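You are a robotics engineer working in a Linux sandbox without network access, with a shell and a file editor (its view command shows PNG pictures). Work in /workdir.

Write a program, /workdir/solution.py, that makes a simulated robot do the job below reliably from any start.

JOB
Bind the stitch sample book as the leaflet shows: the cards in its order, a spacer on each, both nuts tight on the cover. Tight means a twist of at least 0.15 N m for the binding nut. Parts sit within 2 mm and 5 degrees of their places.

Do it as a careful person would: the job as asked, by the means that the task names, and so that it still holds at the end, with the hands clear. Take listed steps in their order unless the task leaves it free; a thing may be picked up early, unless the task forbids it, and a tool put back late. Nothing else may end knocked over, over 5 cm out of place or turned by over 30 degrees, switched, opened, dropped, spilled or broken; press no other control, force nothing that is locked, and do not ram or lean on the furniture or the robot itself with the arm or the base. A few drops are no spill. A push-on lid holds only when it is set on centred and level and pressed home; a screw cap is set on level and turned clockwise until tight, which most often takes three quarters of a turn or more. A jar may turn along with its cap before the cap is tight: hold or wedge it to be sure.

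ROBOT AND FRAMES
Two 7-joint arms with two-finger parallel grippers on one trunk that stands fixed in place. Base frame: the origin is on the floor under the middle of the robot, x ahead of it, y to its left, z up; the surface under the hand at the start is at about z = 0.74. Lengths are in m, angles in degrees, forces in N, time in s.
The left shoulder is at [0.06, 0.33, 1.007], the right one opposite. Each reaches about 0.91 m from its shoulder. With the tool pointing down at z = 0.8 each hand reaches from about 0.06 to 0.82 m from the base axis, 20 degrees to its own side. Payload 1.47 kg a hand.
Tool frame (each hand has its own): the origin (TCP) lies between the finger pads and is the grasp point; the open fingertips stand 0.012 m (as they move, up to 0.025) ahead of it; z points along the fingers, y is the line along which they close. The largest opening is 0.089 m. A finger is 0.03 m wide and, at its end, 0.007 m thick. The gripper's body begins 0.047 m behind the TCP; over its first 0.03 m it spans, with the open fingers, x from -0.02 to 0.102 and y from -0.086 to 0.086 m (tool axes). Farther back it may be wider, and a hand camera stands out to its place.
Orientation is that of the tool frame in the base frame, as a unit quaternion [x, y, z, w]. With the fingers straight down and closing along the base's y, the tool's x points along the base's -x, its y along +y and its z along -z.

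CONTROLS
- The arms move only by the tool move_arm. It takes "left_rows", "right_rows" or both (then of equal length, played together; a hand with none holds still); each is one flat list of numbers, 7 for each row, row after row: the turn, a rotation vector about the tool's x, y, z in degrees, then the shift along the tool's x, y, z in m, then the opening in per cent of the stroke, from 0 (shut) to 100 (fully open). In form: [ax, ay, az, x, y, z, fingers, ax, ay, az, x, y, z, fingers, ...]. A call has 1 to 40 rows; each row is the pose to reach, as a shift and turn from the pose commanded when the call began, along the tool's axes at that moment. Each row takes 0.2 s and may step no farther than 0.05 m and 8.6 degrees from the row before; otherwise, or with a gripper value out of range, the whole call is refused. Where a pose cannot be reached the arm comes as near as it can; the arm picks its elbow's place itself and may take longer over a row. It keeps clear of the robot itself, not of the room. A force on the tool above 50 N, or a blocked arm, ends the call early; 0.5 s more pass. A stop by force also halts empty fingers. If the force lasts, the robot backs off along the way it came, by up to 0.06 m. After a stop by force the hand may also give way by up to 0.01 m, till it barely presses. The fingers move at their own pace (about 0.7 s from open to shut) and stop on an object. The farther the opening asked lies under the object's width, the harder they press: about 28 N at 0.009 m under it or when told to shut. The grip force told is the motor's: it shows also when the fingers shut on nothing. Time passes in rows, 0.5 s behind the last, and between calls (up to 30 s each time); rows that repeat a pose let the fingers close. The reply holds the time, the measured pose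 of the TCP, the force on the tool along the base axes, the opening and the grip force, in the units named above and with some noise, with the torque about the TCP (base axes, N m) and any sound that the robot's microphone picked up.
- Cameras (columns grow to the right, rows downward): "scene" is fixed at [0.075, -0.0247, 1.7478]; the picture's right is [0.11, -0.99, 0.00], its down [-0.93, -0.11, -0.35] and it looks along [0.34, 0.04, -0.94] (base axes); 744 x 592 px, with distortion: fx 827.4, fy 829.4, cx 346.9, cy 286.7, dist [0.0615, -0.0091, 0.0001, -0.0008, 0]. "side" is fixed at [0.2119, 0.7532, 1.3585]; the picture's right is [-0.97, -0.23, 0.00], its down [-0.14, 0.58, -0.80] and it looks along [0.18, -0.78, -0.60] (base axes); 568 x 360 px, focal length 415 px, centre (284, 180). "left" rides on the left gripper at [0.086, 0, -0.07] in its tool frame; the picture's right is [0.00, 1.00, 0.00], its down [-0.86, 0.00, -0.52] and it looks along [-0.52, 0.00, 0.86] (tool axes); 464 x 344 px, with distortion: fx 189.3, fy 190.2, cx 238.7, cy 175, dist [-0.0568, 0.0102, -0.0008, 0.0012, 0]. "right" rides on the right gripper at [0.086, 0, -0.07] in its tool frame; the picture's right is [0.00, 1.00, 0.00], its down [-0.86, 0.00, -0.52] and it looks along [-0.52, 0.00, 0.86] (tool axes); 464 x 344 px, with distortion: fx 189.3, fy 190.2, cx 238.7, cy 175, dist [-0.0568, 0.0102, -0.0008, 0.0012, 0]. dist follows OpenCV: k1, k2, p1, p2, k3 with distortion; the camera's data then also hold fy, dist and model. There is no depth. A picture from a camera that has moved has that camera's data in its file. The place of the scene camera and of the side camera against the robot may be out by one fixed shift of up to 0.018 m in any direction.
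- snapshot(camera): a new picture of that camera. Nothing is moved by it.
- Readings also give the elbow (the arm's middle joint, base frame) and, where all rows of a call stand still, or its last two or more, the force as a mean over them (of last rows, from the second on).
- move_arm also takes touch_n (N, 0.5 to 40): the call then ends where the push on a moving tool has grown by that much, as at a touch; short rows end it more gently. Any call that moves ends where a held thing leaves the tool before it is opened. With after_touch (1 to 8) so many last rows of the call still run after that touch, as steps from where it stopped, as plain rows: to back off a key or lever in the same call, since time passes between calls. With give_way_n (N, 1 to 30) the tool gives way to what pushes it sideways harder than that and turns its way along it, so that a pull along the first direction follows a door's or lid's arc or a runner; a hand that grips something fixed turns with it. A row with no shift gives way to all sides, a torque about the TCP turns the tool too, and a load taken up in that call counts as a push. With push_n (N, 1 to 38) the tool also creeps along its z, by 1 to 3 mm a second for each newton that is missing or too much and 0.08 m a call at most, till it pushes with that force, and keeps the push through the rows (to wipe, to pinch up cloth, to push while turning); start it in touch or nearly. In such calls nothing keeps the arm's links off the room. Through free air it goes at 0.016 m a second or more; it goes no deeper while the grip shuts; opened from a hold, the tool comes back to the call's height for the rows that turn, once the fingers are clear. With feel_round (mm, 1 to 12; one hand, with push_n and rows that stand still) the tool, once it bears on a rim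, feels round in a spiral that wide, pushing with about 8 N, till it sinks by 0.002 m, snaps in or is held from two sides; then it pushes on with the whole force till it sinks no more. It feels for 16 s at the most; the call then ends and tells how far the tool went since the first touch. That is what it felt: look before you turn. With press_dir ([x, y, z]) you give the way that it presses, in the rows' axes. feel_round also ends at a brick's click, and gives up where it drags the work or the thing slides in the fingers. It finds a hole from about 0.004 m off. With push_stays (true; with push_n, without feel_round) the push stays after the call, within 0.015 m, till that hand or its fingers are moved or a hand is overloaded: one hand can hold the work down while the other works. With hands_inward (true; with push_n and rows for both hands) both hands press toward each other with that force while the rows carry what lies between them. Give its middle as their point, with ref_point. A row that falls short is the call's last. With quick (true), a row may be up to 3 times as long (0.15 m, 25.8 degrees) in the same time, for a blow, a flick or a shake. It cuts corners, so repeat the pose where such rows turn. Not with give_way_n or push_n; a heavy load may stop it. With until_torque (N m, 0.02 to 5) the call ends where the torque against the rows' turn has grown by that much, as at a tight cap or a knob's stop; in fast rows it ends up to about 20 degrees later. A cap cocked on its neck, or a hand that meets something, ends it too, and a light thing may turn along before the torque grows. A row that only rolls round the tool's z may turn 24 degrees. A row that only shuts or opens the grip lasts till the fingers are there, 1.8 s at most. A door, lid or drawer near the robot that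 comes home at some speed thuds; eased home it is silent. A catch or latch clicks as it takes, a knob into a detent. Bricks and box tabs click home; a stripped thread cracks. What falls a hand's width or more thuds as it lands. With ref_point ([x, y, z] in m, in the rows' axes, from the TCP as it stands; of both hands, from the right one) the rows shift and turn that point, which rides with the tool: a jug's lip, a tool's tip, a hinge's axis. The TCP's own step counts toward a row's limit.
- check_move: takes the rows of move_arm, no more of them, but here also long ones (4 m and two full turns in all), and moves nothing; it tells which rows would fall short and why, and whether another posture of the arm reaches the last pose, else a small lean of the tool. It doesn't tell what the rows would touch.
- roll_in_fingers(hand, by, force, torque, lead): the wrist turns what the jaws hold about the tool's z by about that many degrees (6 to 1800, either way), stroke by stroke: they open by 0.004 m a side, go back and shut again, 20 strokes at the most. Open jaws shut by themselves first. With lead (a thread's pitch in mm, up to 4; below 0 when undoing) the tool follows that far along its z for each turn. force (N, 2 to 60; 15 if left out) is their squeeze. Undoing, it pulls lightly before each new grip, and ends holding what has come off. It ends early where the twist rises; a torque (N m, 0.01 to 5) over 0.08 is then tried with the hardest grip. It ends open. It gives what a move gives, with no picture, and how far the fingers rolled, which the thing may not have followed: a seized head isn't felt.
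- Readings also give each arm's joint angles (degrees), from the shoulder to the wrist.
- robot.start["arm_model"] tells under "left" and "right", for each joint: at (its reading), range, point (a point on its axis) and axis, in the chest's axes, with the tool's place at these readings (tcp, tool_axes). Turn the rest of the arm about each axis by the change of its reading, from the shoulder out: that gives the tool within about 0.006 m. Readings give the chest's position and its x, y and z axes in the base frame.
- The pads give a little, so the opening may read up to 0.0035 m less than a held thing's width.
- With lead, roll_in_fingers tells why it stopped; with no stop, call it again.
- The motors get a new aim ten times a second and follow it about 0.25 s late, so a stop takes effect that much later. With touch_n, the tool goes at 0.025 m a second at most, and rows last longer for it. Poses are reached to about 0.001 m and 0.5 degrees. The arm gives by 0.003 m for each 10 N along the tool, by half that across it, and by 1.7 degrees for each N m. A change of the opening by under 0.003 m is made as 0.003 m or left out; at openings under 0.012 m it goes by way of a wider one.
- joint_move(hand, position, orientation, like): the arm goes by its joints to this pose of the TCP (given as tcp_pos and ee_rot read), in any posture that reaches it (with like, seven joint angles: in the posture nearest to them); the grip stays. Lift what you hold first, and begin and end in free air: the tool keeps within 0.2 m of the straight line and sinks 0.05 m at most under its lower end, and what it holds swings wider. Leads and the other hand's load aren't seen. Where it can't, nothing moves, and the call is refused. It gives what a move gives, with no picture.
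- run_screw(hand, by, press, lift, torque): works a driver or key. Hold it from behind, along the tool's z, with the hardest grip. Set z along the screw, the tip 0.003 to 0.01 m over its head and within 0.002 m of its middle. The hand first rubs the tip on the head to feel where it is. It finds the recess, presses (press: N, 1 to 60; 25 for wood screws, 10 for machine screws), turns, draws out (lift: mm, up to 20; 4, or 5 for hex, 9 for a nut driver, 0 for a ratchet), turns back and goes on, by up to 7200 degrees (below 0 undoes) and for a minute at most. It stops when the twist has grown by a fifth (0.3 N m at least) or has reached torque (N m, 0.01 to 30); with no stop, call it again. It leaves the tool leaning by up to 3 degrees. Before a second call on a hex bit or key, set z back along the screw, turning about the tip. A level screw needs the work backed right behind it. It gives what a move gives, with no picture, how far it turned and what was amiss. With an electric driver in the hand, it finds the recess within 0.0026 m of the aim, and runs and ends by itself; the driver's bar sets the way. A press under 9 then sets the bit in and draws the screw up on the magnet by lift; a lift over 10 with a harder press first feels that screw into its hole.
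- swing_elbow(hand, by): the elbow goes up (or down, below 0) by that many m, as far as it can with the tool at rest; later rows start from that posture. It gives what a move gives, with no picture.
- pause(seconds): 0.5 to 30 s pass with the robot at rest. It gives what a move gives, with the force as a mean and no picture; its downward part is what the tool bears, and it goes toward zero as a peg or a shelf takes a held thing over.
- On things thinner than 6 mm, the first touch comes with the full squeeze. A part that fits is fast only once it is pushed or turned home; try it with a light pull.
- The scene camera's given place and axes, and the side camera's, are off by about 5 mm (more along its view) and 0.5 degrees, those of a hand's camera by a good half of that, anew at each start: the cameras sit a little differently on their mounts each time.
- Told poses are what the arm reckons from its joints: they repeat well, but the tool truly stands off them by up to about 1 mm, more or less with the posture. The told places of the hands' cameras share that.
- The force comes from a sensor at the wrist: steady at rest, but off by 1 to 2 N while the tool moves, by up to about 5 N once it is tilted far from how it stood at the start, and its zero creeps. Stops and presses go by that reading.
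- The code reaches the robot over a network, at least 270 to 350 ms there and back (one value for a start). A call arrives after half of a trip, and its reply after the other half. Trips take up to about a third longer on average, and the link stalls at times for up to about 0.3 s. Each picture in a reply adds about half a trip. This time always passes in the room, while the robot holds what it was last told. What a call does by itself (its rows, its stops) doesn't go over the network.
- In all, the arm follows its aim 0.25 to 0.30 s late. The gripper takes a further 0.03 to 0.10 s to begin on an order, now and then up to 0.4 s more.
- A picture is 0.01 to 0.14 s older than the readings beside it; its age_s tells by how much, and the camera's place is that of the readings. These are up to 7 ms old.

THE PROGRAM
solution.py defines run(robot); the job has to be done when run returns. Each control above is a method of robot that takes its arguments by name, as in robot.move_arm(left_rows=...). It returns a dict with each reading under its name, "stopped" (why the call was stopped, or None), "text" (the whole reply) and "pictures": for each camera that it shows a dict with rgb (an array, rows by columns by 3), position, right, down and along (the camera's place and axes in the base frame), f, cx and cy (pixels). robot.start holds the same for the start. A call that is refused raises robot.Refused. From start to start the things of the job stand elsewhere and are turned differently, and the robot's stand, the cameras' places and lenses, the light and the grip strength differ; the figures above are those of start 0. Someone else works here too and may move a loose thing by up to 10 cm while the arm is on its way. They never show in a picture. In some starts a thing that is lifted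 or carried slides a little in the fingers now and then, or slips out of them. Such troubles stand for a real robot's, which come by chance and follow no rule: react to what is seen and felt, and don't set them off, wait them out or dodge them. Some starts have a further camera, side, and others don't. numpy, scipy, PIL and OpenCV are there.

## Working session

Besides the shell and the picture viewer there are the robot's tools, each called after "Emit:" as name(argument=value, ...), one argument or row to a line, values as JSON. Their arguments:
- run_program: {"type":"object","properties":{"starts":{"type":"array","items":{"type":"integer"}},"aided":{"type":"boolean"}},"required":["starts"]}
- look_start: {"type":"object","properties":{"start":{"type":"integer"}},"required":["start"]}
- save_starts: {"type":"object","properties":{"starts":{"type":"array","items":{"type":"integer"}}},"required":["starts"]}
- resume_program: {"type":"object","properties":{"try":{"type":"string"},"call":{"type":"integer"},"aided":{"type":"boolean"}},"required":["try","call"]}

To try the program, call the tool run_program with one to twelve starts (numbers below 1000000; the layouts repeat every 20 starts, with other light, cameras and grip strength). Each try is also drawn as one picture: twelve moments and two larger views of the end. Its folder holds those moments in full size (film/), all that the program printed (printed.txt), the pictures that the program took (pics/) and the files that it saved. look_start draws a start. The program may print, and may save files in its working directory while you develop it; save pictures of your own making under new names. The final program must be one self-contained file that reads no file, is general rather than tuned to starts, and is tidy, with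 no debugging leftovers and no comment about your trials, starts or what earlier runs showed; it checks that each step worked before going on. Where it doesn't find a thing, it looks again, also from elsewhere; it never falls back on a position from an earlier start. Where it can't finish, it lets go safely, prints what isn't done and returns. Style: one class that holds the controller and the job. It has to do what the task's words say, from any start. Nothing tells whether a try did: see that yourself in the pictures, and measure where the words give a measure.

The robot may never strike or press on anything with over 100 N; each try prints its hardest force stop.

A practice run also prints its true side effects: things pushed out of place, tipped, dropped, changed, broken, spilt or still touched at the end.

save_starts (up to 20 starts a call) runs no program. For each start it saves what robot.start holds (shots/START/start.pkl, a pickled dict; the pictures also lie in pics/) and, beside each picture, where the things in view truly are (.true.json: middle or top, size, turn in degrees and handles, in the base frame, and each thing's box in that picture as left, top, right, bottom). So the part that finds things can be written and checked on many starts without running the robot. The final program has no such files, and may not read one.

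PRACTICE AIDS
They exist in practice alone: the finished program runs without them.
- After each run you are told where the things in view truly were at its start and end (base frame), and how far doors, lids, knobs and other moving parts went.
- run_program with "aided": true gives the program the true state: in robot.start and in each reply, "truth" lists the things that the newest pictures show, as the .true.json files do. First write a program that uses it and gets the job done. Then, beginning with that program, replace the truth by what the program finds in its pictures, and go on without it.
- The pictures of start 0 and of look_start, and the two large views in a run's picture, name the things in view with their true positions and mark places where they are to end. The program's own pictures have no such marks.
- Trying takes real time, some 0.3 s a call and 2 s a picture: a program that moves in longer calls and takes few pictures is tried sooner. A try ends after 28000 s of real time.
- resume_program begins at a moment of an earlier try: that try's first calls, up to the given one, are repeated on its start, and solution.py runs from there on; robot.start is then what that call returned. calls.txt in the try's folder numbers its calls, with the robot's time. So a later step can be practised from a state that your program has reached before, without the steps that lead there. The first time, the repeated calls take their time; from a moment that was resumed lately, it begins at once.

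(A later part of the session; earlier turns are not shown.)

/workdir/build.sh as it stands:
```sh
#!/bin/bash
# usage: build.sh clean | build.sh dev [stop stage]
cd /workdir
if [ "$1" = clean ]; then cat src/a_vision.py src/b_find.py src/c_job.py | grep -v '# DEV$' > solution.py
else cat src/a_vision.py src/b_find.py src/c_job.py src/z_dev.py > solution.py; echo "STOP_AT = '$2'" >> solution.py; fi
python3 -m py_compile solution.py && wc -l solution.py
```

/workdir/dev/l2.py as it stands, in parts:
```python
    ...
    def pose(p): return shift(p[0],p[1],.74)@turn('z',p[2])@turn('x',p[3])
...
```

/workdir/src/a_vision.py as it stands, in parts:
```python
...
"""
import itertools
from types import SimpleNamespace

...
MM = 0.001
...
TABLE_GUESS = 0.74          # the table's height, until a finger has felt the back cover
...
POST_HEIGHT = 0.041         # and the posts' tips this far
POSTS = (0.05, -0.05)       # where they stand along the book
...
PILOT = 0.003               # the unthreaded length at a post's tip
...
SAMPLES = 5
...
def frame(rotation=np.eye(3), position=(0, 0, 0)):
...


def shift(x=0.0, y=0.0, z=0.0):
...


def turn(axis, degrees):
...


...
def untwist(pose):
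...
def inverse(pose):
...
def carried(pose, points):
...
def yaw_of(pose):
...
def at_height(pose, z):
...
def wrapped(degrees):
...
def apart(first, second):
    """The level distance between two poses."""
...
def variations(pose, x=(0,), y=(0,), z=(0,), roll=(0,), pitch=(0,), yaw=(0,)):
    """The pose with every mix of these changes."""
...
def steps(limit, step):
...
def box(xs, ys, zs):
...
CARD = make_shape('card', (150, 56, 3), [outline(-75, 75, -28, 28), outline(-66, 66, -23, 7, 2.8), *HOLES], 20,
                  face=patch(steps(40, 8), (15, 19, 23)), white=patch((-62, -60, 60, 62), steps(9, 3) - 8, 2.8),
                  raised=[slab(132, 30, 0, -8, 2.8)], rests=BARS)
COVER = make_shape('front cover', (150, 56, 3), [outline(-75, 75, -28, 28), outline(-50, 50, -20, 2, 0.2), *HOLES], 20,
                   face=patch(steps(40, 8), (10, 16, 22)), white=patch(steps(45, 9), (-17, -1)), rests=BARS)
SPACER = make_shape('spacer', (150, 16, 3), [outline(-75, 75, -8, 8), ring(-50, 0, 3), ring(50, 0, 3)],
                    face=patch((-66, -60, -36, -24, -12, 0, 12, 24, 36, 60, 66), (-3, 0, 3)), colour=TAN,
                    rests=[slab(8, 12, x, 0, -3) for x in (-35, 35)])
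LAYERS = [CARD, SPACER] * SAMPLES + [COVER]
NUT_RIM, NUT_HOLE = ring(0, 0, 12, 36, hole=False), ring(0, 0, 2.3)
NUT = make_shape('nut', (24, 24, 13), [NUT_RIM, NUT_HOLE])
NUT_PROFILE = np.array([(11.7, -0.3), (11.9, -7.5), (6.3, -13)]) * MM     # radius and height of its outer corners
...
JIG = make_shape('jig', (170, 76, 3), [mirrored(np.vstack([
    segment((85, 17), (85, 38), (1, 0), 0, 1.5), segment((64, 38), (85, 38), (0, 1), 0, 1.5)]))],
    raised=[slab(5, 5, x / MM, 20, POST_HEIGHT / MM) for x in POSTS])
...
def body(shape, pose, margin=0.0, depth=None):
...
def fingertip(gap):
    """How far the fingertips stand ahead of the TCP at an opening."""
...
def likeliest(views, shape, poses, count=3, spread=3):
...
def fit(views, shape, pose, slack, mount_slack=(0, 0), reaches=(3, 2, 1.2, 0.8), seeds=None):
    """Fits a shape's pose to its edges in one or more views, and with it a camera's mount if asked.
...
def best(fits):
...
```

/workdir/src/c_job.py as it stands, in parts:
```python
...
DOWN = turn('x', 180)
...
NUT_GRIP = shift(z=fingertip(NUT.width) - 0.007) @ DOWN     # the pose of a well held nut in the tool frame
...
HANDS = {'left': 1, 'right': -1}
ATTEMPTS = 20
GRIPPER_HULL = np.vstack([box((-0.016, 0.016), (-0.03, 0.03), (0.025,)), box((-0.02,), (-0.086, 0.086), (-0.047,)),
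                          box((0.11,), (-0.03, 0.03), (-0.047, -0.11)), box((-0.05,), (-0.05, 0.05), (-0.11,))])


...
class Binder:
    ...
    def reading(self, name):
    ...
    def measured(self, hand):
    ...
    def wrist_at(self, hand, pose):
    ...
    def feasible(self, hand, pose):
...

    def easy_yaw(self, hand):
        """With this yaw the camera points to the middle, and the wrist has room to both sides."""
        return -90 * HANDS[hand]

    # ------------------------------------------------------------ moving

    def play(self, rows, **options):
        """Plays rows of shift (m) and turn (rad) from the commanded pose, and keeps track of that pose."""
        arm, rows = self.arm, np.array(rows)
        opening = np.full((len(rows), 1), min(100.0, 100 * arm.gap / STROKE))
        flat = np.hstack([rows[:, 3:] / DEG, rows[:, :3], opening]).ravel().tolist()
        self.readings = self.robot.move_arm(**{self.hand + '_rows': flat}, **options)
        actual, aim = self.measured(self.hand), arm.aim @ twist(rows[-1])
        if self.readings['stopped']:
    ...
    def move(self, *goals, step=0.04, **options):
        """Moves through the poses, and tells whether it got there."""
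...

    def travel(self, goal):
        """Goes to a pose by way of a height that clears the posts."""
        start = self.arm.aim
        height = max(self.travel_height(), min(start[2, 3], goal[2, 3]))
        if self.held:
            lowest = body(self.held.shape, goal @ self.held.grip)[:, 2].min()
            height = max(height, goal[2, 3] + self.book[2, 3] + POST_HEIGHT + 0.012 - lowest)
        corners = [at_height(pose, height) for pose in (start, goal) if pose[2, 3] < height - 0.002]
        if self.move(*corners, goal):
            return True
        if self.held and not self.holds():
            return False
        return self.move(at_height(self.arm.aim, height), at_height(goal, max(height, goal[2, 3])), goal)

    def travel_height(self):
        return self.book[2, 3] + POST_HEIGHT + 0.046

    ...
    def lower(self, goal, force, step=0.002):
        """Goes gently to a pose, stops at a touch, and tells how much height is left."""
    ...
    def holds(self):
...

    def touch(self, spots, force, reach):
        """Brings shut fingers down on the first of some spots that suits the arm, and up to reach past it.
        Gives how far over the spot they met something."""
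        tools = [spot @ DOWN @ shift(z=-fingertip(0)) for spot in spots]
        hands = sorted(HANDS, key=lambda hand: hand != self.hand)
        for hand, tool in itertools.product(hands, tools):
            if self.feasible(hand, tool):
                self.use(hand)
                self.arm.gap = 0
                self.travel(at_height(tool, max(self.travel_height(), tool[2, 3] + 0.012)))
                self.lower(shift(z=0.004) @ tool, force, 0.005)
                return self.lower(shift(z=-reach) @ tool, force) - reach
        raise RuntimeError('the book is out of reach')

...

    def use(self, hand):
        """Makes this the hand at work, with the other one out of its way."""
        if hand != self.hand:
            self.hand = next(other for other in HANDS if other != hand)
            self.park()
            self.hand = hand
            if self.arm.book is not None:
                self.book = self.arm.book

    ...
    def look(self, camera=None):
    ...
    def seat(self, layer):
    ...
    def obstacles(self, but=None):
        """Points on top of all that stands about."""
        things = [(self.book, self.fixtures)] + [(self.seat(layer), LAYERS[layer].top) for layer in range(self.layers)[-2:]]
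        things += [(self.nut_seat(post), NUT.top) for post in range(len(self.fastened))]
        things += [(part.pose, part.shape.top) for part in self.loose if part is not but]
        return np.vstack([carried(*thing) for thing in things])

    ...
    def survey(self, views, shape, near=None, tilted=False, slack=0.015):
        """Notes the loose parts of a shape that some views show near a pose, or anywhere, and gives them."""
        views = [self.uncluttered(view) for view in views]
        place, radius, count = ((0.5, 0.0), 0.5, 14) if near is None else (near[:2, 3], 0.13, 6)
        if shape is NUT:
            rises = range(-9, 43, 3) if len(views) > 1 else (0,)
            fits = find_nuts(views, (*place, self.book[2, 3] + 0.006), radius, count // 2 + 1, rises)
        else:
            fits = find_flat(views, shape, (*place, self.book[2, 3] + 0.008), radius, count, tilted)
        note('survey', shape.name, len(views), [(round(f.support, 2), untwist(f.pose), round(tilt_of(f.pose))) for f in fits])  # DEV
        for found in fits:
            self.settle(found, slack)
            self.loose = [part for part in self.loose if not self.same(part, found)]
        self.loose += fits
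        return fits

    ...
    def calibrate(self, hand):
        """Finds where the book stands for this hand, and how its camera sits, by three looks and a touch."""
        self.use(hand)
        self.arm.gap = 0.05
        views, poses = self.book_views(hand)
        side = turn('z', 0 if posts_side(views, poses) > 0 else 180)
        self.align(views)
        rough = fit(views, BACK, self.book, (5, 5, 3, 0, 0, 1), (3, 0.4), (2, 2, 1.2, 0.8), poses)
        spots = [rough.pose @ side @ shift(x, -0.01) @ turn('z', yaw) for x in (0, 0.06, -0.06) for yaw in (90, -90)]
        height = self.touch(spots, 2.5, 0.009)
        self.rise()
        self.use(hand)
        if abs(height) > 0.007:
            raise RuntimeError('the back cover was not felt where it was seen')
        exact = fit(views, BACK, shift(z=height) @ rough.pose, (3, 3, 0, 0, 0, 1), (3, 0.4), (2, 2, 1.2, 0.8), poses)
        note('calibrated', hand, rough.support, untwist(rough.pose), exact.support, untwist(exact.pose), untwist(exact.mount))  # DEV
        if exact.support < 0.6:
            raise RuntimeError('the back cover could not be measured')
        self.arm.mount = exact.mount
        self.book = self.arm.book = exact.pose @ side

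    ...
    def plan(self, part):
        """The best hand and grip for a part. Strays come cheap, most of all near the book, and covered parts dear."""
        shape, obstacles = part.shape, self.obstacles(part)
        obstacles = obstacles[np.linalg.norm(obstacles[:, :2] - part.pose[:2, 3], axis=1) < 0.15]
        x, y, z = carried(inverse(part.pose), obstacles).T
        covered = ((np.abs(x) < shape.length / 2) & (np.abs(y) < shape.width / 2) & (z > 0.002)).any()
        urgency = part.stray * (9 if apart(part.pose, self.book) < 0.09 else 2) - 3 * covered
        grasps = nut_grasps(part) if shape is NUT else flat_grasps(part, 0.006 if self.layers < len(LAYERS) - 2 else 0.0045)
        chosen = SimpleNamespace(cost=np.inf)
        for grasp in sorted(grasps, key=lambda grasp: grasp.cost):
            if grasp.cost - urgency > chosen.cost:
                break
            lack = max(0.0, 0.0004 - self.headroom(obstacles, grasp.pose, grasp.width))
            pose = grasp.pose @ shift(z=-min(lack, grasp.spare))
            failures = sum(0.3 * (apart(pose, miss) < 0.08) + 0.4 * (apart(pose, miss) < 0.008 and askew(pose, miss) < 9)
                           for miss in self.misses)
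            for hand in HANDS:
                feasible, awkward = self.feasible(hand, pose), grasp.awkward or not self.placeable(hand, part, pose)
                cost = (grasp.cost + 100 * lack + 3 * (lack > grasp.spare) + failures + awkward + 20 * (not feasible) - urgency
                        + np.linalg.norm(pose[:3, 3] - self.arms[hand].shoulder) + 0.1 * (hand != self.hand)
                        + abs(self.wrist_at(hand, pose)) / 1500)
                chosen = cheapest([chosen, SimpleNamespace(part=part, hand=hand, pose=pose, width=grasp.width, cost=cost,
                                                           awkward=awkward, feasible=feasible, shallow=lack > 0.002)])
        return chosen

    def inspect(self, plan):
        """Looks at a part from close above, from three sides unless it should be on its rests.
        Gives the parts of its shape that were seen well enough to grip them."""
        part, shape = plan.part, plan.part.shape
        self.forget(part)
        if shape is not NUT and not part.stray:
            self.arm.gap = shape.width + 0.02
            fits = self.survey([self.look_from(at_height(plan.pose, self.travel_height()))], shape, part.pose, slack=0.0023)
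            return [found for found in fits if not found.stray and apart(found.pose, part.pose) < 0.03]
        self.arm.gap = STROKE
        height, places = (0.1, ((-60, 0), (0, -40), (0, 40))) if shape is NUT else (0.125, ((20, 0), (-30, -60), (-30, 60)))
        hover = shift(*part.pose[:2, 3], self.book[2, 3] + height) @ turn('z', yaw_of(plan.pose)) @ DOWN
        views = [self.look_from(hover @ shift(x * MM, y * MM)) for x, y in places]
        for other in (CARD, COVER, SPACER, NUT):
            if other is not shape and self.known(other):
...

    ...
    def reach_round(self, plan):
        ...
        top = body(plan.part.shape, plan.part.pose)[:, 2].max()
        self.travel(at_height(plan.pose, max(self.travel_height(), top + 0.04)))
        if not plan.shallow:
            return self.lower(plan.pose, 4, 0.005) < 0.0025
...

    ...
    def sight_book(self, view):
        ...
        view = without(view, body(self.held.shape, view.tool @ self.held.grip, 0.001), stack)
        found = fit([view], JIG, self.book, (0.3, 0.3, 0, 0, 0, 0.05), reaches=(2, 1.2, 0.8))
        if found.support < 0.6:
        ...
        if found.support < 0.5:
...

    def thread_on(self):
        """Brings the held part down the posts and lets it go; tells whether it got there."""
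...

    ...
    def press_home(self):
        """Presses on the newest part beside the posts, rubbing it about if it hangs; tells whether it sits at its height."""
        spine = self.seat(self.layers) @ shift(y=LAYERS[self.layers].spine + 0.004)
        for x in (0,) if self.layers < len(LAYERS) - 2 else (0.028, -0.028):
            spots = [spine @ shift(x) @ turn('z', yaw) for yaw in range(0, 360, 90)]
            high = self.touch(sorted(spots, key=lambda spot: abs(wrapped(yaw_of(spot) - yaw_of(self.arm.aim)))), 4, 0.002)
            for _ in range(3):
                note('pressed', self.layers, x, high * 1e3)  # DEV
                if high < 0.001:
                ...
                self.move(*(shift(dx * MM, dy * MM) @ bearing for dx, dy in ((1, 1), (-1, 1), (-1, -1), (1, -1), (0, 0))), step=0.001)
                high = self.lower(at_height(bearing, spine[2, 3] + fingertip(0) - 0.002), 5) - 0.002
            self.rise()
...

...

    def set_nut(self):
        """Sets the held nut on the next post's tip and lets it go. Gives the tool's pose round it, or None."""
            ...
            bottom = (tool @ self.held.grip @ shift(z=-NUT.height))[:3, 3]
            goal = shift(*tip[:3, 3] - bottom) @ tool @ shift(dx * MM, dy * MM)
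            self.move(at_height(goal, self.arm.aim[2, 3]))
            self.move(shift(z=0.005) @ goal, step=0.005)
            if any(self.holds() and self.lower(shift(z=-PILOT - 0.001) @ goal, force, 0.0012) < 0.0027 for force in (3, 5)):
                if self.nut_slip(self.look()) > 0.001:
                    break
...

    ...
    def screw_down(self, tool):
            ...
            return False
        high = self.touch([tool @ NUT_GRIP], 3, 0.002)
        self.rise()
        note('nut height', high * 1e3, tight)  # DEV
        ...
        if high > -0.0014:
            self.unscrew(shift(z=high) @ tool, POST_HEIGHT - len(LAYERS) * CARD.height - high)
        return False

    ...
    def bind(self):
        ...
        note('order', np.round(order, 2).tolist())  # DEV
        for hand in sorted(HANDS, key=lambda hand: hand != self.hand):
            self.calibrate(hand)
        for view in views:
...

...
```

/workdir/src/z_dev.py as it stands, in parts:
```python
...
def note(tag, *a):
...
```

```bash
cd /workdir; cat dev/z1.py; grep -n -B6 -A6 "stretched" runs/014_start18/trace.txt | sed "s/ w[0-9]* / /; s/  */ /g" | cut -c1-330 | head -60; grep -c ASTRAY runs/014*/trace.txt
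```

```text
exec(open('dev/geo.py').read())
import re,glob
def binder(run):
    b=Binder.__new__(Binder); vars(b).update(pickle.load(open(f'runs/{run}/state_ready.pkl','rb'))); return b
def vec(s): 
    v=np.array([float(x) for x in s.replace('|',' ').split()]); return np.r_[v[:3]*MM,v[3:]*DEG]
if __name__=='__main__':
  for run in sys.argv[1:]:
    b=binder(run);L=load(run);pic=None;layer=0;rows=[]
    lines=open(f'runs/{run}/trace.txt').read().split('\n')
    print(run)
    for i,l in enumerate(lines):
        m=re.search(r'PIC (\d+)',l)
        if m: pic=int(m[1])
        if l.startswith('jig') and lines[i-1].startswith('held'):
            nxt=next((x for x in lines[i:] if x.startswith('pressed')),None)
            if not nxt: continue
            layer=int(nxt.split()[1]);high=float(nxt.split()[3])
            if len(rows)>16: break
            held=twist(vec(re.findall(r'\[(.*?)\]',lines[i-1])[1]))
            t,c,r,last=L[pic];b.readings=last;b.hand=c;book=b.arm.book
            v=b.view_of(c,r['pictures'][c])
            stack=body(CARD,book@shift(z=(layer+1)*.003),.001,(layer+1)*.003)
            v=without(v,body(LAYERS[layer],held,.001),stack)
            f0=fit([v],JIG,book,(0.3,0.3,0,0,0,0.05),reaches=(2,1.2,.8))
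            gs=likeliest([v],JIG,variations(book,steps(4.5,1.5),steps(3,1.5),steps(4,1)),3)
            f=best(fit([v],JIG,g,(2,2,2,0,0,0.1),reaches=(1.5,1.2,.8)) for g in [book,*gs])
            rows.append(1)
            print(' ',pic,c[0],layer,'j2 %4d'%last[c+'_joint angles'][1],'%.2f'%f0.support,'%.2f'%f.support,p6(inverse(book)@f.pose)[[0,1,2,5]],'touch %.1f'%(high+.1*layer))
10-survey spacer 1 ((1 [477.6 118.0 755.5 | -0.00 0.06 -0.53] 0) (0.99 [476.9 -47.5 755.2 | -0.06 0.14 -0.47] 0) (0.99 [477.7 62.7 755.0 | -0.01 0.12 -0.46] 0) (0.99 [477.0 7.6 755.2 | -0.02 0.11 -0.37] 0) (0.94 [476.8 -102.8 754.9 | -0.07 0.12 -0.38] 0))
11-survey card 1 ((0.96 [548.1 292.6 758.4 | 0.08 0.01 -90.23] 0) (0.94 [445.6 -277.4 760.5 | 0.04 -0.17 -90.10] 0) (0.92 [645.3 -278.1 760.9 | 0.01 -0.14 -90.24] 0) (0.83 [648.0 293.1 758.1 | 0.25 0.13 -89.83] 0))
12-survey front cover 1 ((0.88 [544.1 -277.7 762.0 | 0.16 -0.29 -90.19] 0))
13-survey spacer 1 ((1 [480.1 9.5 756.3 | 0.05 0.04 -0.16] 0) (1 [479.5 -46.3 757.2 | 0.02 -0.02 -0.28] 0) (1 [479.7 64.1 757.3 | 0.08 0.03 -0.11] 0) (0.99 [479.7 -101.5 756.7 | 0.01 0.02 -0.27] 0))
14-shares ((1 0 0.09 0 0.05) (0 1 0.13 0 0) (0 0 0.67 0 0) (0 0 0.04 1 0.11) (0 0 0.08 0 0.83))
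15-order ((-0.24 -0.44) (-0.2 0.15) (0.09 0.55) (0.18 -0.3) (0.4 0.05))
16: #4 t19 r n25 (0.7454 -0.0376 1.038) y149 j-126 e[70.9 61.7 -178.1 | -37.96 -14.49 -123.83] F(-0.3 0.3 -0.4) Tz-0.01 g50.2/0 ASTRAY ['right hand out of reach, approached as far as the arm can: row 6 (row 6: the arm is stretched; short by 0.004 m and 3.0 degrees)']
17: #5 t22 r n31 (0.7237 -0.0314 0.8381) y122 j-97 e[93.1 28.2 0.9 | -25.80 -14.86 -119.89] F(-0.3 0.1 -0.5) Tz0.02 g50.2/0 ASTRAY ['right hand out of reach, approached as far as the arm can: row 10 (row 10: the arm is stretched; short by 0.004 m and 6.0 degrees)']
18- #6 PIC 1 right
19- #7 t26 r n10 (0.6198 0.0101 0.8686) y90 j-76 e[-0.8 -0.6 0.4 | -0.08 0.08 -0.08] F(0.1 0 -0.2) Tz0.01 g50.2/0 
20- #8 PIC 2 right
21- #9 t29 r n12 (0.621 0.0112 0.8385) y165 j-147 e[0.3 -0.4 0.5 | 0.11 -0.01 0.06] F(0.3 0.2 -0.2) Tz0.00 g50.2/0 
22- #10 PIC 3 right
23-aligned [ 0.53 -0.35 -0.08] [0.43 0.5 ]
--
436- #319 t666 r n3 (0.6662 0.014 0.8499) y-19 j50 e[0.3 0.1 0.1 | 0.04 0.23 -0.10] F(0 -0.1 0.3) Tz0.01 g88.8/0 
437- #320 PIC 71 right
438- #321 t668 r n4 (0.6943 -0.0279 0.8497) y-19 j46 e[-0.3 -0.1 0.3 | 0.04 0.23 -0.10] F(0 0 0) Tz0.01 g88.8/0 
439- #322 PIC 72 right
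440-survey nut 3 ((0.49 [718.8 32.6 755.1 | 30.49 35.84 86.79] 42))
441-plan (right True True -0.0009675 True False True [-1.3 18.8 9.5 | -44.26 41.32 86.10])
442: #323 t672 r n23 (0.6962 -0.0177 0.8467) y17 j10 e[-11.0 -39.5 -5.6 | 14.04 4.33 130.57] F(-0.1 0.1 0.1) Tz0.01 g38.0/0 ASTRAY ['right hand out of reach, approached as far as the arm can: row 6 (row 6: the arm is stretched; short by 0.003 m and 7.0 degrees)']
443: #324 t673 r n27 (0.6958 -0.0172 0.8367) y25 j3 e[19.6 -47.5 -3.9 | 20.38 2.39 159.35] F(0 0.1 0.2) Tz0.00 g38.0/0 ASTRAY ['right hand out of reach, approached as far as the arm can: row 3 (row 3: the arm is stretched; short by 0.003 m and 7.0 degrees)']
444: #325 t674 r n22 (0.6941 -0.0162 0.8363) y28 j-1 e[8.3 -46.3 -64.6 | 19.93 2.73 155.60] F(0.2 0.2 0.3) Tz0.01 g38.0/0 {'touch_n': 4} ASTRAY ['right hand out of reach, approached as far as the arm can: row 1 (row 1: the arm is stretched; short by 0.003 m and 4.0 degrees)']
445- #326 t676 r n3 (0.6943 -0.0164 0.8361) y28 j-1 e[0.1 0.3 0.9 | 0.00 -0.00 0.11] F(0.2 0 0.1) Tz0.01 g38.0/0 
446- #327 t678 r n7 (0.6303 -0.1927 0.8501) y15 j-2 e[0.2 0.5 -0.1 | 0.00 0.00 0.07] F(-0.1 -0.2 0.3) Tz0.01 g88.8/0 
447- #328 PIC 73 right
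448- #329 t680 r n4 (0.6783 -0.1387 0.8492) y15 j2 e[0.6 0.8 0.8 | 0.00 -0.00 0.05] F(0 -0.1 0.4) Tz0.00 g88.8/0 
449- #330 PIC 74 right
450- #331 t682 r n4 (0.6983 -0.2154 0.8496) y15 j-6 e[0.0 0.1 0.4 | 0.00 -0.00 0.05] F(-0.2 0 0.1) Tz0.00 g88.8/0 
runs/014_start0/trace.txt:0
runs/014_start14/trace.txt:0
runs/014_start17/trace.txt:1
runs/014_start18/trace.txt:9
runs/014_start2/trace.txt:0
runs/014_start3/trace.txt:0
runs/014_start5/trace.txt:0
runs/014_start9/trace.txt:0
```

```bash
cd /workdir; sed -i "s/print(' ',pic,c\[0\],layer,\(.*\)'%.2f'%f0.support,/print(' ',pic,c[0],layer,\1'%.2f'%f0.support,p6(inverse(book)@f0.pose)[[0,1,5]],/" dev/z1.py; cp solution.py /tmp/exp_solution.py; ./build.sh dev ''; cat dev/geo.py | head -30; python3 dev/z1.py 014_start17 014_start3 014_start2 2>&1 | cut -c1-120
```

```text
1699 solution.py
import sys,pickle,time
exec(''.join(open('src/'+n).read() for n in('a_vision.py','b_find.py','c_job.py','z_dev.py')))
print=real_print
sys.path.insert(0,'dev')
from truth import *
np.set_printoptions(precision=2,suppress=True,linewidth=150)
def tool_of(r,h): return frame(Rotation.from_quat(r[h+'_ee_rot']).as_matrix(),r[h+'_tcp_pos'])
def hv(e,X=np.eye(4)):
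    t,c,r,last=e;v=make_view(r['pictures'][c]);v.camera=v.camera@X
    v.tool=tool_of(last,c);return without(v,*gripper_bodies(v.tool,last[c+'_finger_gap']))
def sv(s,c):
    r=start(s);v=make_view(r['pictures'][c])
    return without(v,*gripper_bodies(tool_of(r,c),r[c+'_finger_gap'])) if c in('left','right') else v
def load(run): return {e[0]:e for e in pickle.load(open(f'runs/{run}/log.pkl','rb'))}
def draw(v,fs,sc=2,crop=None,text=''):
    im=v.rgb.copy();im=255*(im/255)**.75;im[v.free==0]=im[v.free==0]*.7+(25,0,25)
    im=cv2.resize(np.clip(im,0,255).astype(np.uint8)[...,::-1],None,fx=sc,fy=sc,interpolation=cv2.INTER_CUBIC)
    for f in fs:
        px=seen_edges(v,f.shape,f.shape.edges,f.pose,v.camera)[1]
        for p in px: cv2.circle(im,tuple(np.round((p+.5)*sc-.5).astype(int)),0 if sc<2 else 1,(0,0,255),-1)
        if hasattr(f,'support'): cv2.putText(im,'%.2f'%f.support,tuple((px.mean(0)*sc).astype(int)),0,.45,(0,255,255),1)
    if crop: im=im[int(crop[2]*sc):int(crop[3]*sc),int(crop[0]*sc):int(crop[1]*sc)]
    im=np.ascontiguousarray(im);cv2.putText(im,text,(3,14),0,.5,(0,255,0),1)
    return im
def sheet(ims,cols,out='v/a.png'):
    H=max(i.shape[0] for i in ims);W=max(i.shape[1] for i in ims)
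    ims=[cv2.copyMakeBorder(i,0,H-i.shape[0],0,W-i.shape[1],0) for i in ims]
    while len(ims)%cols: ims.append(np.zeros_like(ims[0]))
    cv2.imwrite(out,np.vstack([np.hstack(ims[j:j+cols]) for j in range(0,len(ims),cols)]))
def p6(T): return np.r_[T[:3,3]*1e3,Rotation.from_matrix(T[:3,:3]).as_rotvec()/DEG]
014_start17
  10 r 0 j2   50 0.82 [-0.2  -0.14  0.01] 0.74 [-0.32 -0.19 -0.44  0.03] touch 0.0
  13 r 1 j2   54 0.73 [ 0.09 -0.25  0.01] 1.00 [ 0.1  -0.57 -0.84 -0.01] touch -1.3
  16 l 2 j2   42 0.86 [-0.25 -0.1   0.01] 0.88 [-0.32 -0.15 -0.16  0.01] touch -0.5
  19 l 3 j2   40 0.75 [ 0.14  0.08 -0.  ] 0.75 [ 0.25  0.17 -0.64 -0.02] touch -0.6
  22 r 4 j2   59 0.63 [-0.07  0.16  0.01] 0.75 [-0.07  0.44 -0.6   0.  ] touch -1.6
  28 l 5 j2   40 0.65 [0.11 0.02 0.  ] 0.77 [ 0.18 -0.02 -1.48 -0.01] touch -0.6
  31 l 6 j2  -48 0.48 [-0.01 -0.05  0.  ] 0.78 [0.04 2.55 2.15 0.01] touch 2.9
  36 l 6 j2  -52 0.43 [0.03 0.02 0.  ] 0.70 [ 0.07  2.73  2.27 -0.  ] touch 3.1
  41 l 6 j2  -55 0.46 [-0.06  0.07  0.  ] 0.86 [-0.06  2.48  1.9  -0.  ] touch 2.8
  42 l 6 j2  -56 0.47 [-0.11 -0.06 -0.  ] 0.80 [-0.18  2.52  2.08  0.01] touch 2.8
  47 l 6 j2  -58 0.44 [-0.06 -0.04 -0.  ] 0.78 [-0.04  2.65  2.27 -0.01] touch 2.8
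  52 l 6 j2  -60 0.50 [-0.17  0.01  0.  ] 0.82 [-0.17  2.62  2.01  0.  ] touch 2.8
  57 l 6 j2  -62 0.56 [-0.11  0.04  0.  ] 0.82 [-0.14  2.4   1.39 -0.01] touch 2.9
  62 l 6 j2  -64 0.37 [-0.01 -0.06  0.  ] 0.82 [0.05 2.51 2.   0.02] touch 2.5
  67 l 6 j2  -64 0.40 [ 0.09 -0.01 -0.  ] 0.78 [ 0.07  2.63  1.73 -0.01] touch 2.7
  72 l 6 j2  -65 0.39 [-0.02 -0.01  0.  ] 0.76 [ 0.07  2.79  2.21 -0.  ] touch 2.7
  77 l 6 j2  -65 0.39 [0.   0.08 0.  ] 0.79 [ 0.03  2.71  1.47 -0.  ] touch 2.7
014_start3
  8 r 0 j2   35 0.58 [0.01 0.04 0.01] 0.74 [-0.04  0.28 -0.86  0.03] touch -0.2
  11 r 1 j2   38 0.87 [0.03 0.08 0.  ] 0.98 [ 0.07  0.17 -0.7   0.03] touch -0.2
  21 l 2 j2  -51 0.69 [ 0.08 -0.15 -0.  ] 0.93 [ 0.07 -0.38 -1.02  0.01] touch -0.3
  24 l 3 j2  -52 0.71 [ 0.08 -0.04 -0.01] 1.00 [ 0.07 -0.39 -1.4  -0.02] touch -0.2
  27 r 4 j2   49 0.60 [0.12 0.06 0.01] 0.80 [ 0.18  0.34 -1.07  0.02] touch -0.2
  30 r 5 j2   40 0.85 [-0.18  0.06 -0.  ] 0.92 [-0.25  0.16 -0.51 -0.  ] touch -0.3
  33 l 6 j2  -55 0.63 [ 0.13 -0.06 -0.01] 0.82 [ 0.23 -0.21 -0.97 -0.02] touch -0.2
  36 l 7 j2  -57 0.69 [-0.02 -0.12 -0.01] 0.85 [-0.05 -0.29 -1.35 -0.01] touch -0.1
  39 l 8 j2  -54 0.63 [ 0.17 -0.13 -0.01] 0.82 [ 0.19 -0.35 -0.94 -0.02] touch -0.2
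  42 l 9 j2  -58 0.53 [-0.05 -0.05 -0.01] 0.75 [-0.08 -0.42 -0.64 -0.02] touch -0.3
  45 r 10 j2   53 0.49 [0.07 0.02 0.  ] 0.72 [ 0.1   0.47 -1.37  0.  ] touch 1.4
014_start2
  9 r 0 j2   56 0.44 [ 0.02 -0.06  0.01] 0.82 [-0.06  0.35 -1.44  0.03] touch 0.1
  12 r 1 j2   55 0.63 [-0.08 -0.04  0.01] 0.96 [-0.1   0.23 -1.7   0.02] touch 0.2
  42 l 2 j2   44 0.78 [ 0.04 -0.03 -0.  ] 0.88 [ 0.07  0.15 -0.54 -0.  ] touch 0.0
  45 l 3 j2   48 0.82 [-0.19 -0.02 -0.  ] 0.80 [-0.32 -0.11 -0.72  0.01] touch 0.0
  48 r 4 j2   61 0.63 [-0.04 -0.04  0.01] 0.87 [-0.04  0.25 -1.32  0.02] touch 0.1
  51 r 5 j2   60 0.50 [-0.08  0.03  0.  ] 0.88 [-0.25  0.44 -1.76  0.03] touch 0.2
  54 l 6 j2   44 0.50 [-0.13  0.04  0.  ] 0.55 [-0.21  0.25 -1.16  0.  ] touch 0.3
  57 l 7 j2   48 0.52 [-0.05  0.11  0.  ] 0.59 [-0.14  0.5  -1.14 -0.01] touch -0.1
  60 l 8 j2   44 0.49 [-0.12  0.09  0.  ] 0.65 [-0.16  0.17 -1.01 -0.  ] touch 0.3
  63 l 9 j2   48 0.59 [-0.26  0.    0.  ] 0.64 [-0.56 -0.08 -1.48  0.01] touch 0.0
  66 r 10 j2   68 0.48 [-0.07  0.03  0.01] 0.72 [-0.13  0.28 -1.32  0.03] touch 0.1
```

```bash
cd /workdir; cp -r src src_v2; python3 - <<'EOF'
import re
p='src/c_job.py'
s=open(p).read()
def rep(a,b,n=1):
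    global s
    assert s.count(a)==n,(s.count(a),a)
    s=s.replace(a,b)
def block(start,end,new):
    global s
    i=s.index(start);j=s.index(end,i)
    s=s[:i]+new+s[j:]

rep('''ATTEMPTS = 20
GRIPPER_HULL = np.vstack([box((-0.016, 0.016), (-0.03, 0.03), (0.025,)), box((-0.02,), (-0.086, 0.086), (-0.047,)),
                          box((0.11,), (-0.03, 0.03), (-0.047, -0.11)), box((-0.05,), (-0.05, 0.05), (-0.11,))])
''','''ATTEMPTS = 16
EASY_POSTURE = (40, 30, -15, 90, 10, 65)    # the first six joints with the elbow up and the shoulder unwound
GRIPPER_HULL = np.vstack([box((-0.02,), (-0.086, 0.086), (-0.047,)), box((0.11,), (-0.03, 0.03), (-0.047, -0.11)),
                          box((-0.05,), (-0.05, 0.05), (-0.11,))])
LEAFLET_FOOT = box(steps(0.21, 0.003), np.arange(0, 0.06, 0.004), (0,))
''')

rep('''    def easy_yaw(self, hand):
        """With this yaw the camera points to the middle, and the wrist has room to both sides."""
        return -90 * HANDS[hand]
''','''    def easy_yaw(self, hand):
        """With this yaw the camera points to the middle, and the wrist has room to both sides."""
        return -90 * HANDS[hand]

    def wound_up(self):
        """Whether the shoulder has swung over to its other side, where the arm errs differently."""
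        first, second, third = np.abs(self.reading('joint angles')[:3])
        return second > 15 and max(first, third) > 85

    def hands(self):
        """Both hands, the one at work first."""
        return sorted(HANDS, key=lambda hand: hand != self.hand)
''')

block('    def travel(self, goal):','    def travel_height','''    def fly(self, goal):
        """Goes to a pose by way of a height that clears the posts."""
        start = self.arm.aim
        height = max(self.travel_height(), min(start[2, 3], goal[2, 3]))
        if self.held:
            lowest = body(self.held.shape, goal @ self.held.grip)[:, 2].min()
            height = max(height, goal[2, 3] + self.book[2, 3] + POST_HEIGHT + 0.012 - lowest)
        return self.move(*(at_height(pose, height) for pose in (start, goal) if pose[2, 3] < height - 0.002), goal)

    def travel(self, goal):
        """Flies to a pose. If the arm falls short or winds up on the way, it sets out anew from an easy posture."""
        if self.fly(goal) and not self.wound_up():
            return True
        if self.held and not self.holds():
            return False
        middle = [0.5, HANDS[self.hand] * 0.12, TABLE_GUESS + 0.2]
        if self.fly(frame(self.arm.aim[:3, :3], middle)):
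            with contextlib.suppress(self.robot.Refused):
                self.readings = self.robot.joint_move(
                    hand=self.hand, position=middle, orientation=Rotation.from_matrix(goal[:3, :3]).as_quat().tolist(),
                    like=[*EASY_POSTURE, float(self.arm.sense * self.wrist_at(self.hand, goal))])
                self.arm.aim = self.measured(self.hand)
                note('UNWOUND', self.reading('joint angles'), self.readings['stopped'])  # DEV
        return self.fly(goal)

''')

block('    def touch(self, spots','    def use(self, hand)','''    def touch(self, spots, force, yaws=(0, 90, 180, 270), reach=0.004):
        """Brings shut fingers down on the first of some spots on the book that suits an arm, and up to reach past it.
        Gives how far over the spot they met something."""
        for hand, spot in itertools.product(self.hands(), spots):
            tools = [shift(*spot) @ turn('z', yaw) @ DOWN @ shift(z=-fingertip(0)) for yaw in yaws]
            tools = [tool for tool in tools if self.feasible(hand, self.book @ tool)]
            if tools:
                self.use(hand)
                self.arm.gap = 0
                tool = min((self.book @ tool for tool in tools), key=lambda tool: -tool[:3, 0] @ self.arm.aim[:3, 0])
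                if self.travel(at_height(tool, max(self.travel_height(), tool[2, 3] + 0.012))):
                    self.lower(shift(z=0.004) @ tool, force, 0.005)
                    return self.lower(shift(z=-reach) @ tool, force) - reach
        raise RuntimeError('the book is out of reach')

    def gauge(self, spot, force, references):
        """Touches a spot on the book. If it seems off, a touch on a known height first takes out the arm's own error."""
        high = self.touch([spot], force)
        if 0.001 < abs(high) < 0.0045:
            error = self.touch(references, 2.5, (0, 180))
            note('REFERENCE', high * 1e3, error * 1e3)  # DEV
            if abs(error) < 0.0035:
                self.book = self.arm.book = shift(z=error) @ self.book
            high = self.touch([spot], force)
        return high

    def park(self):
        goal = shift(0.32, HANDS[self.hand] * 0.39, TABLE_GUESS + 0.27) @ turn('z', self.easy_yaw(self.hand)) @ DOWN
        if not self.fly(goal):
            self.travel(goal)

''')

rep('''        hands = sorted(HANDS, key=lambda hand: hand != self.hand)
        yield self.look('scene')''','''        hands = self.hands()
        yield self.look('scene')''')
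rep('''        for hand in sorted(HANDS, key=lambda hand: hand != self.hand):
            self.calibrate(hand)''','''        for hand in self.hands():
            self.calibrate(hand)''')

rep('''        things += [(part.pose, part.shape.top) for part in self.loose if part is not but]
        return np.vstack([carried(*thing) for thing in things])''','''        things += [(part.pose, part.shape.top) for part in self.loose if part is not but]
        return np.vstack([carried(*thing) for thing in [*things, (self.leaflet, LEAFLET_FOOT)]])''')

rep('''        spots = [rough.pose @ side @ shift(x, -0.01) @ turn('z', yaw) for x in (0, 0.06, -0.06) for yaw in (90, -90)]
        height = self.touch(spots, 2.5, 0.009)
''','''        self.book = self.arm.book = rough.pose @ side
        height = self.touch([(x, -0.01, 0) for x in (0, 0.06, -0.06)], 2.5, (90, 270), 0.009)
''')

rep('''                        + abs(self.wrist_at(hand, pose)) / 1500)
                chosen =''','''                        + abs(wrapped(yaw_of(pose) - self.easy_yaw(hand))) / 900)
                chosen =''')

rep('''        height, places = (0.1, ((-60, 0), (0, -40), (0, 40))) if shape is NUT else (0.125, ((20, 0), (-30, -60), (-30, 60)))
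        hover = shift(*part.pose[:2, 3], self.book[2, 3] + height) @ turn('z', yaw_of(plan.pose)) @ DOWN
''','''        if shape is NUT:
            height, yaw, places = 0.1, self.easy_yaw(self.hand), ((-36, 0), (-71, -45), (-71, 45))
        else:
            height, yaw, places = 0.125, yaw_of(plan.pose), ((20, 0), (-30, -60), (-30, 60))
        hover = shift(*part.pose[:2, 3], self.book[2, 3] + height) @ turn('z', yaw) @ DOWN
''')

rep('''        self.travel(at_height(plan.pose, max(self.travel_height(), top + 0.04)))
        if not plan.shallow:''','''        if not self.travel(at_height(plan.pose, max(self.travel_height(), top + 0.04))):
            return False
        if not plan.shallow:''')

block('        found = fit([view], JIG, self.book, (0.3','    def thread_on','''        for reach, yaws in ((4.5, (0,)), (12, steps(3, 1))):
            guesses = variations(self.book, steps(reach, 1.5), steps(reach, 1.5), steps(4, 1), yaw=yaws)
            found = best(fit([view], JIG, guess, (2, 2, 2, 0, 0, reach / 30), reaches=(1.5, 1.2, 0.8))
                         for guess in (self.book, *likeliest([view], JIG, guesses)))
            if found.support > 0.6:
                break
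        note('jig', round(found.support, 2), untwist(inverse(self.book) @ found.pose))  # DEV
        if found.support > 0.6 and apart(found.pose, self.book) > 0.0012:
            moved = at_height(found.pose, self.book[2, 3]) @ inverse(self.book)
            for arm in self.arms.values():
                arm.book = moved @ arm.book
            self.book = self.arm.book
        return fit([view], JIG, self.book, (0.3, 0.3, 0, 0, 0, 0.05), reaches=(2, 1.2, 0.8)).pose

''')

block('        spine = self.seat(self.layers) @ shift(y=LAYERS[self.layers].spine + 0.004)','                note(\'pressed\'','''        for x in (0,) if self.layers < len(LAYERS) - 2 else (0.028, -0.028):
            top = (self.layers + 1) * CARD.height
            high = self.gauge((x, CARD.spine + 0.004, top), 4, [(post, CARD.spine + 0.0035, POST_HEIGHT) for post in POSTS])
            for _ in range(3):
''')
rep('''                high = self.lower(at_height(bearing, spine[2, 3] + fingertip(0) - 0.002), 5) - 0.002''',
'''                high = self.lower(at_height(bearing, self.book[2, 3] + top + fingertip(0) - 0.004), 5) - 0.004''')

rep('''    def set_nut(self):''','''    def enters(self, goal):
        """Tries the held nut on a post's tip, first beside its hole and then with it; tells whether it sank on."""
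        beside = goal @ shift(y=0.0042)
        self.move(at_height(beside, self.arm.aim[2, 3]))
        self.move(shift(z=0.005) @ beside, step=0.005)
        on_tip = self.lower(shift(z=-0.004) @ beside, 3, 0.0012) - 0.004
        self.move(*(shift(z=on_tip + 0.002) @ pose for pose in (beside, goal)))
        note('on tip', on_tip * 1e3)  # DEV
        deep = shift(z=on_tip - PILOT - 0.001) @ goal
        return abs(on_tip) < 0.003 and any(self.holds() and self.lower(deep, force, 0.0012) < 0.0025 for force in (3, 5))

    def set_nut(self):''')
rep('''            goal = shift(*tip[:3, 3] - bottom) @ tool @ shift(dx * MM, dy * MM)
            self.move(at_height(goal, self.arm.aim[2, 3]))
            self.move(shift(z=0.005) @ goal, step=0.005)
            if any(self.holds() and self.lower(shift(z=-PILOT - 0.001) @ goal, force, 0.0012) < 0.0027 for force in (3, 5)):
''','''            if self.enters(shift(*tip[:3, 3] - bottom) @ tool @ shift(dx * MM, dy * MM)):
''')
rep('''        high = self.touch([tool @ NUT_GRIP], 3, 0.002)
''','''        nut = inverse(self.book) @ tool @ NUT_GRIP
        high = self.gauge((*nut[:2, 3], STACK_HEIGHT + NUT.height), 3, [(0, COVER.spine, STACK_HEIGHT)])
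''')
rep('''POST_HEIGHT - len(LAYERS) * CARD.height - high)''','''POST_HEIGHT - STACK_HEIGHT - high)''')
open(p,'w').write(s)

p='src/a_vision.py'
s=open(p).read()
rep('import itertools\n','import contextlib\nimport itertools\n')
rep('''LAYERS = [CARD, SPACER] * SAMPLES + [COVER]
''','''LAYERS = [CARD, SPACER] * SAMPLES + [COVER]
STACK_HEIGHT = sum(shape.height for shape in LAYERS)
''')
open(p,'w').write(s)
EOF
./build.sh dev ''; cat dev/pl.py; timeout 500 python3 dev/pl.py 0 9 17 18 2>&1 | cut -c1-220 | tail -30
```

```text
1748 solution.py
exec(open('/workdir/dev/geo.py').read())
N={'sample card':CARD,'front cover':COVER,'spacer strip':SPACER,'binding nut':NUT}
for s in map(int,sys.argv[1:]):
    T=truth(s);r=start(s);b=Binder(SimpleNamespace(start=r));bc=[t for t in T if t['name']=='back cover'][0]
    b.book=shift(*bc['centre'][:2],0.749)@turn('z',-90);b.hand='left'
    b.leaflet=find_leaflet(sv(s,'scene'),shift(*bc['centre'][:2],0.74)@shift(0.14)@turn('z',-90)).pose
    for t in T:
        if t['name'] in N:
            sh=N[t['name']];p=shift(*t['centre'][:2],0.758)@turn('z',t['yaw'])
            if sh is NUT: p=shift(*t['centre'])@turn('y',t['tilt']*(t['tilt']>20))@shift(z=0.0065)
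            f=SimpleNamespace(shape=sh,pose=p,tint=None);b.settle(f,0.003);b.loose.append(f)
    out=[];t0=time.time()
    for f in b.loose:
        b.layers={'card':8,'spacer':9,'front cover':10,'nut':11}[f.shape.name]
        p=b.plan(f);d=p6(inverse(levelled(f.pose))@p.pose@DOWN);lean=tilt_of(p.pose)
        if p.awkward or not p.feasible or p.shallow or lean>1 or f.shape is NUT or abs(d[0])>3: out.append('%s %s%s%s%s l%.0f c%.1f'%(f.shape.name[:3],p.hand[0],'A'*bool(p.awkward),'!'*(not p.feasible),'S'*bool(p.shallow),lean,p.cost)+(' x%.0f'%d[0] if abs(d[0])>3 and f.shape is not NUT else ''))
    b.layers=11
    ov=''.join(str(int(b.feasible(h,b.over_post(h)))) for b.fastened in ([],[0]) for h in HANDS)
    pr=''.join(str(sum(b.feasible(h,b.seat(10)@shift(0,0.024)@turn('z',y)@DOWN@shift(z=-fingertip(0))) for y in range(0,360,90))) for h in HANDS)
    print(s,ov,pr,*out,'%.1fs'%(time.time()-t0),sep=' | ')
0 | 1111 | 44 | nut lA l0 c-0.4 | nut r l0 c0.5 | 0.5s
9 | 1111 | 43 | nut lA l0 c0.1 | nut r l0 c0.7 | 0.5s
17 | 1110 | 40 | nut l l0 c0.7 | nut r l0 c0.9 | 0.6s
18 | 1110 | 44 | nut lA l12 c0.2 | nut r l0 c0.8 | 0.5s
```

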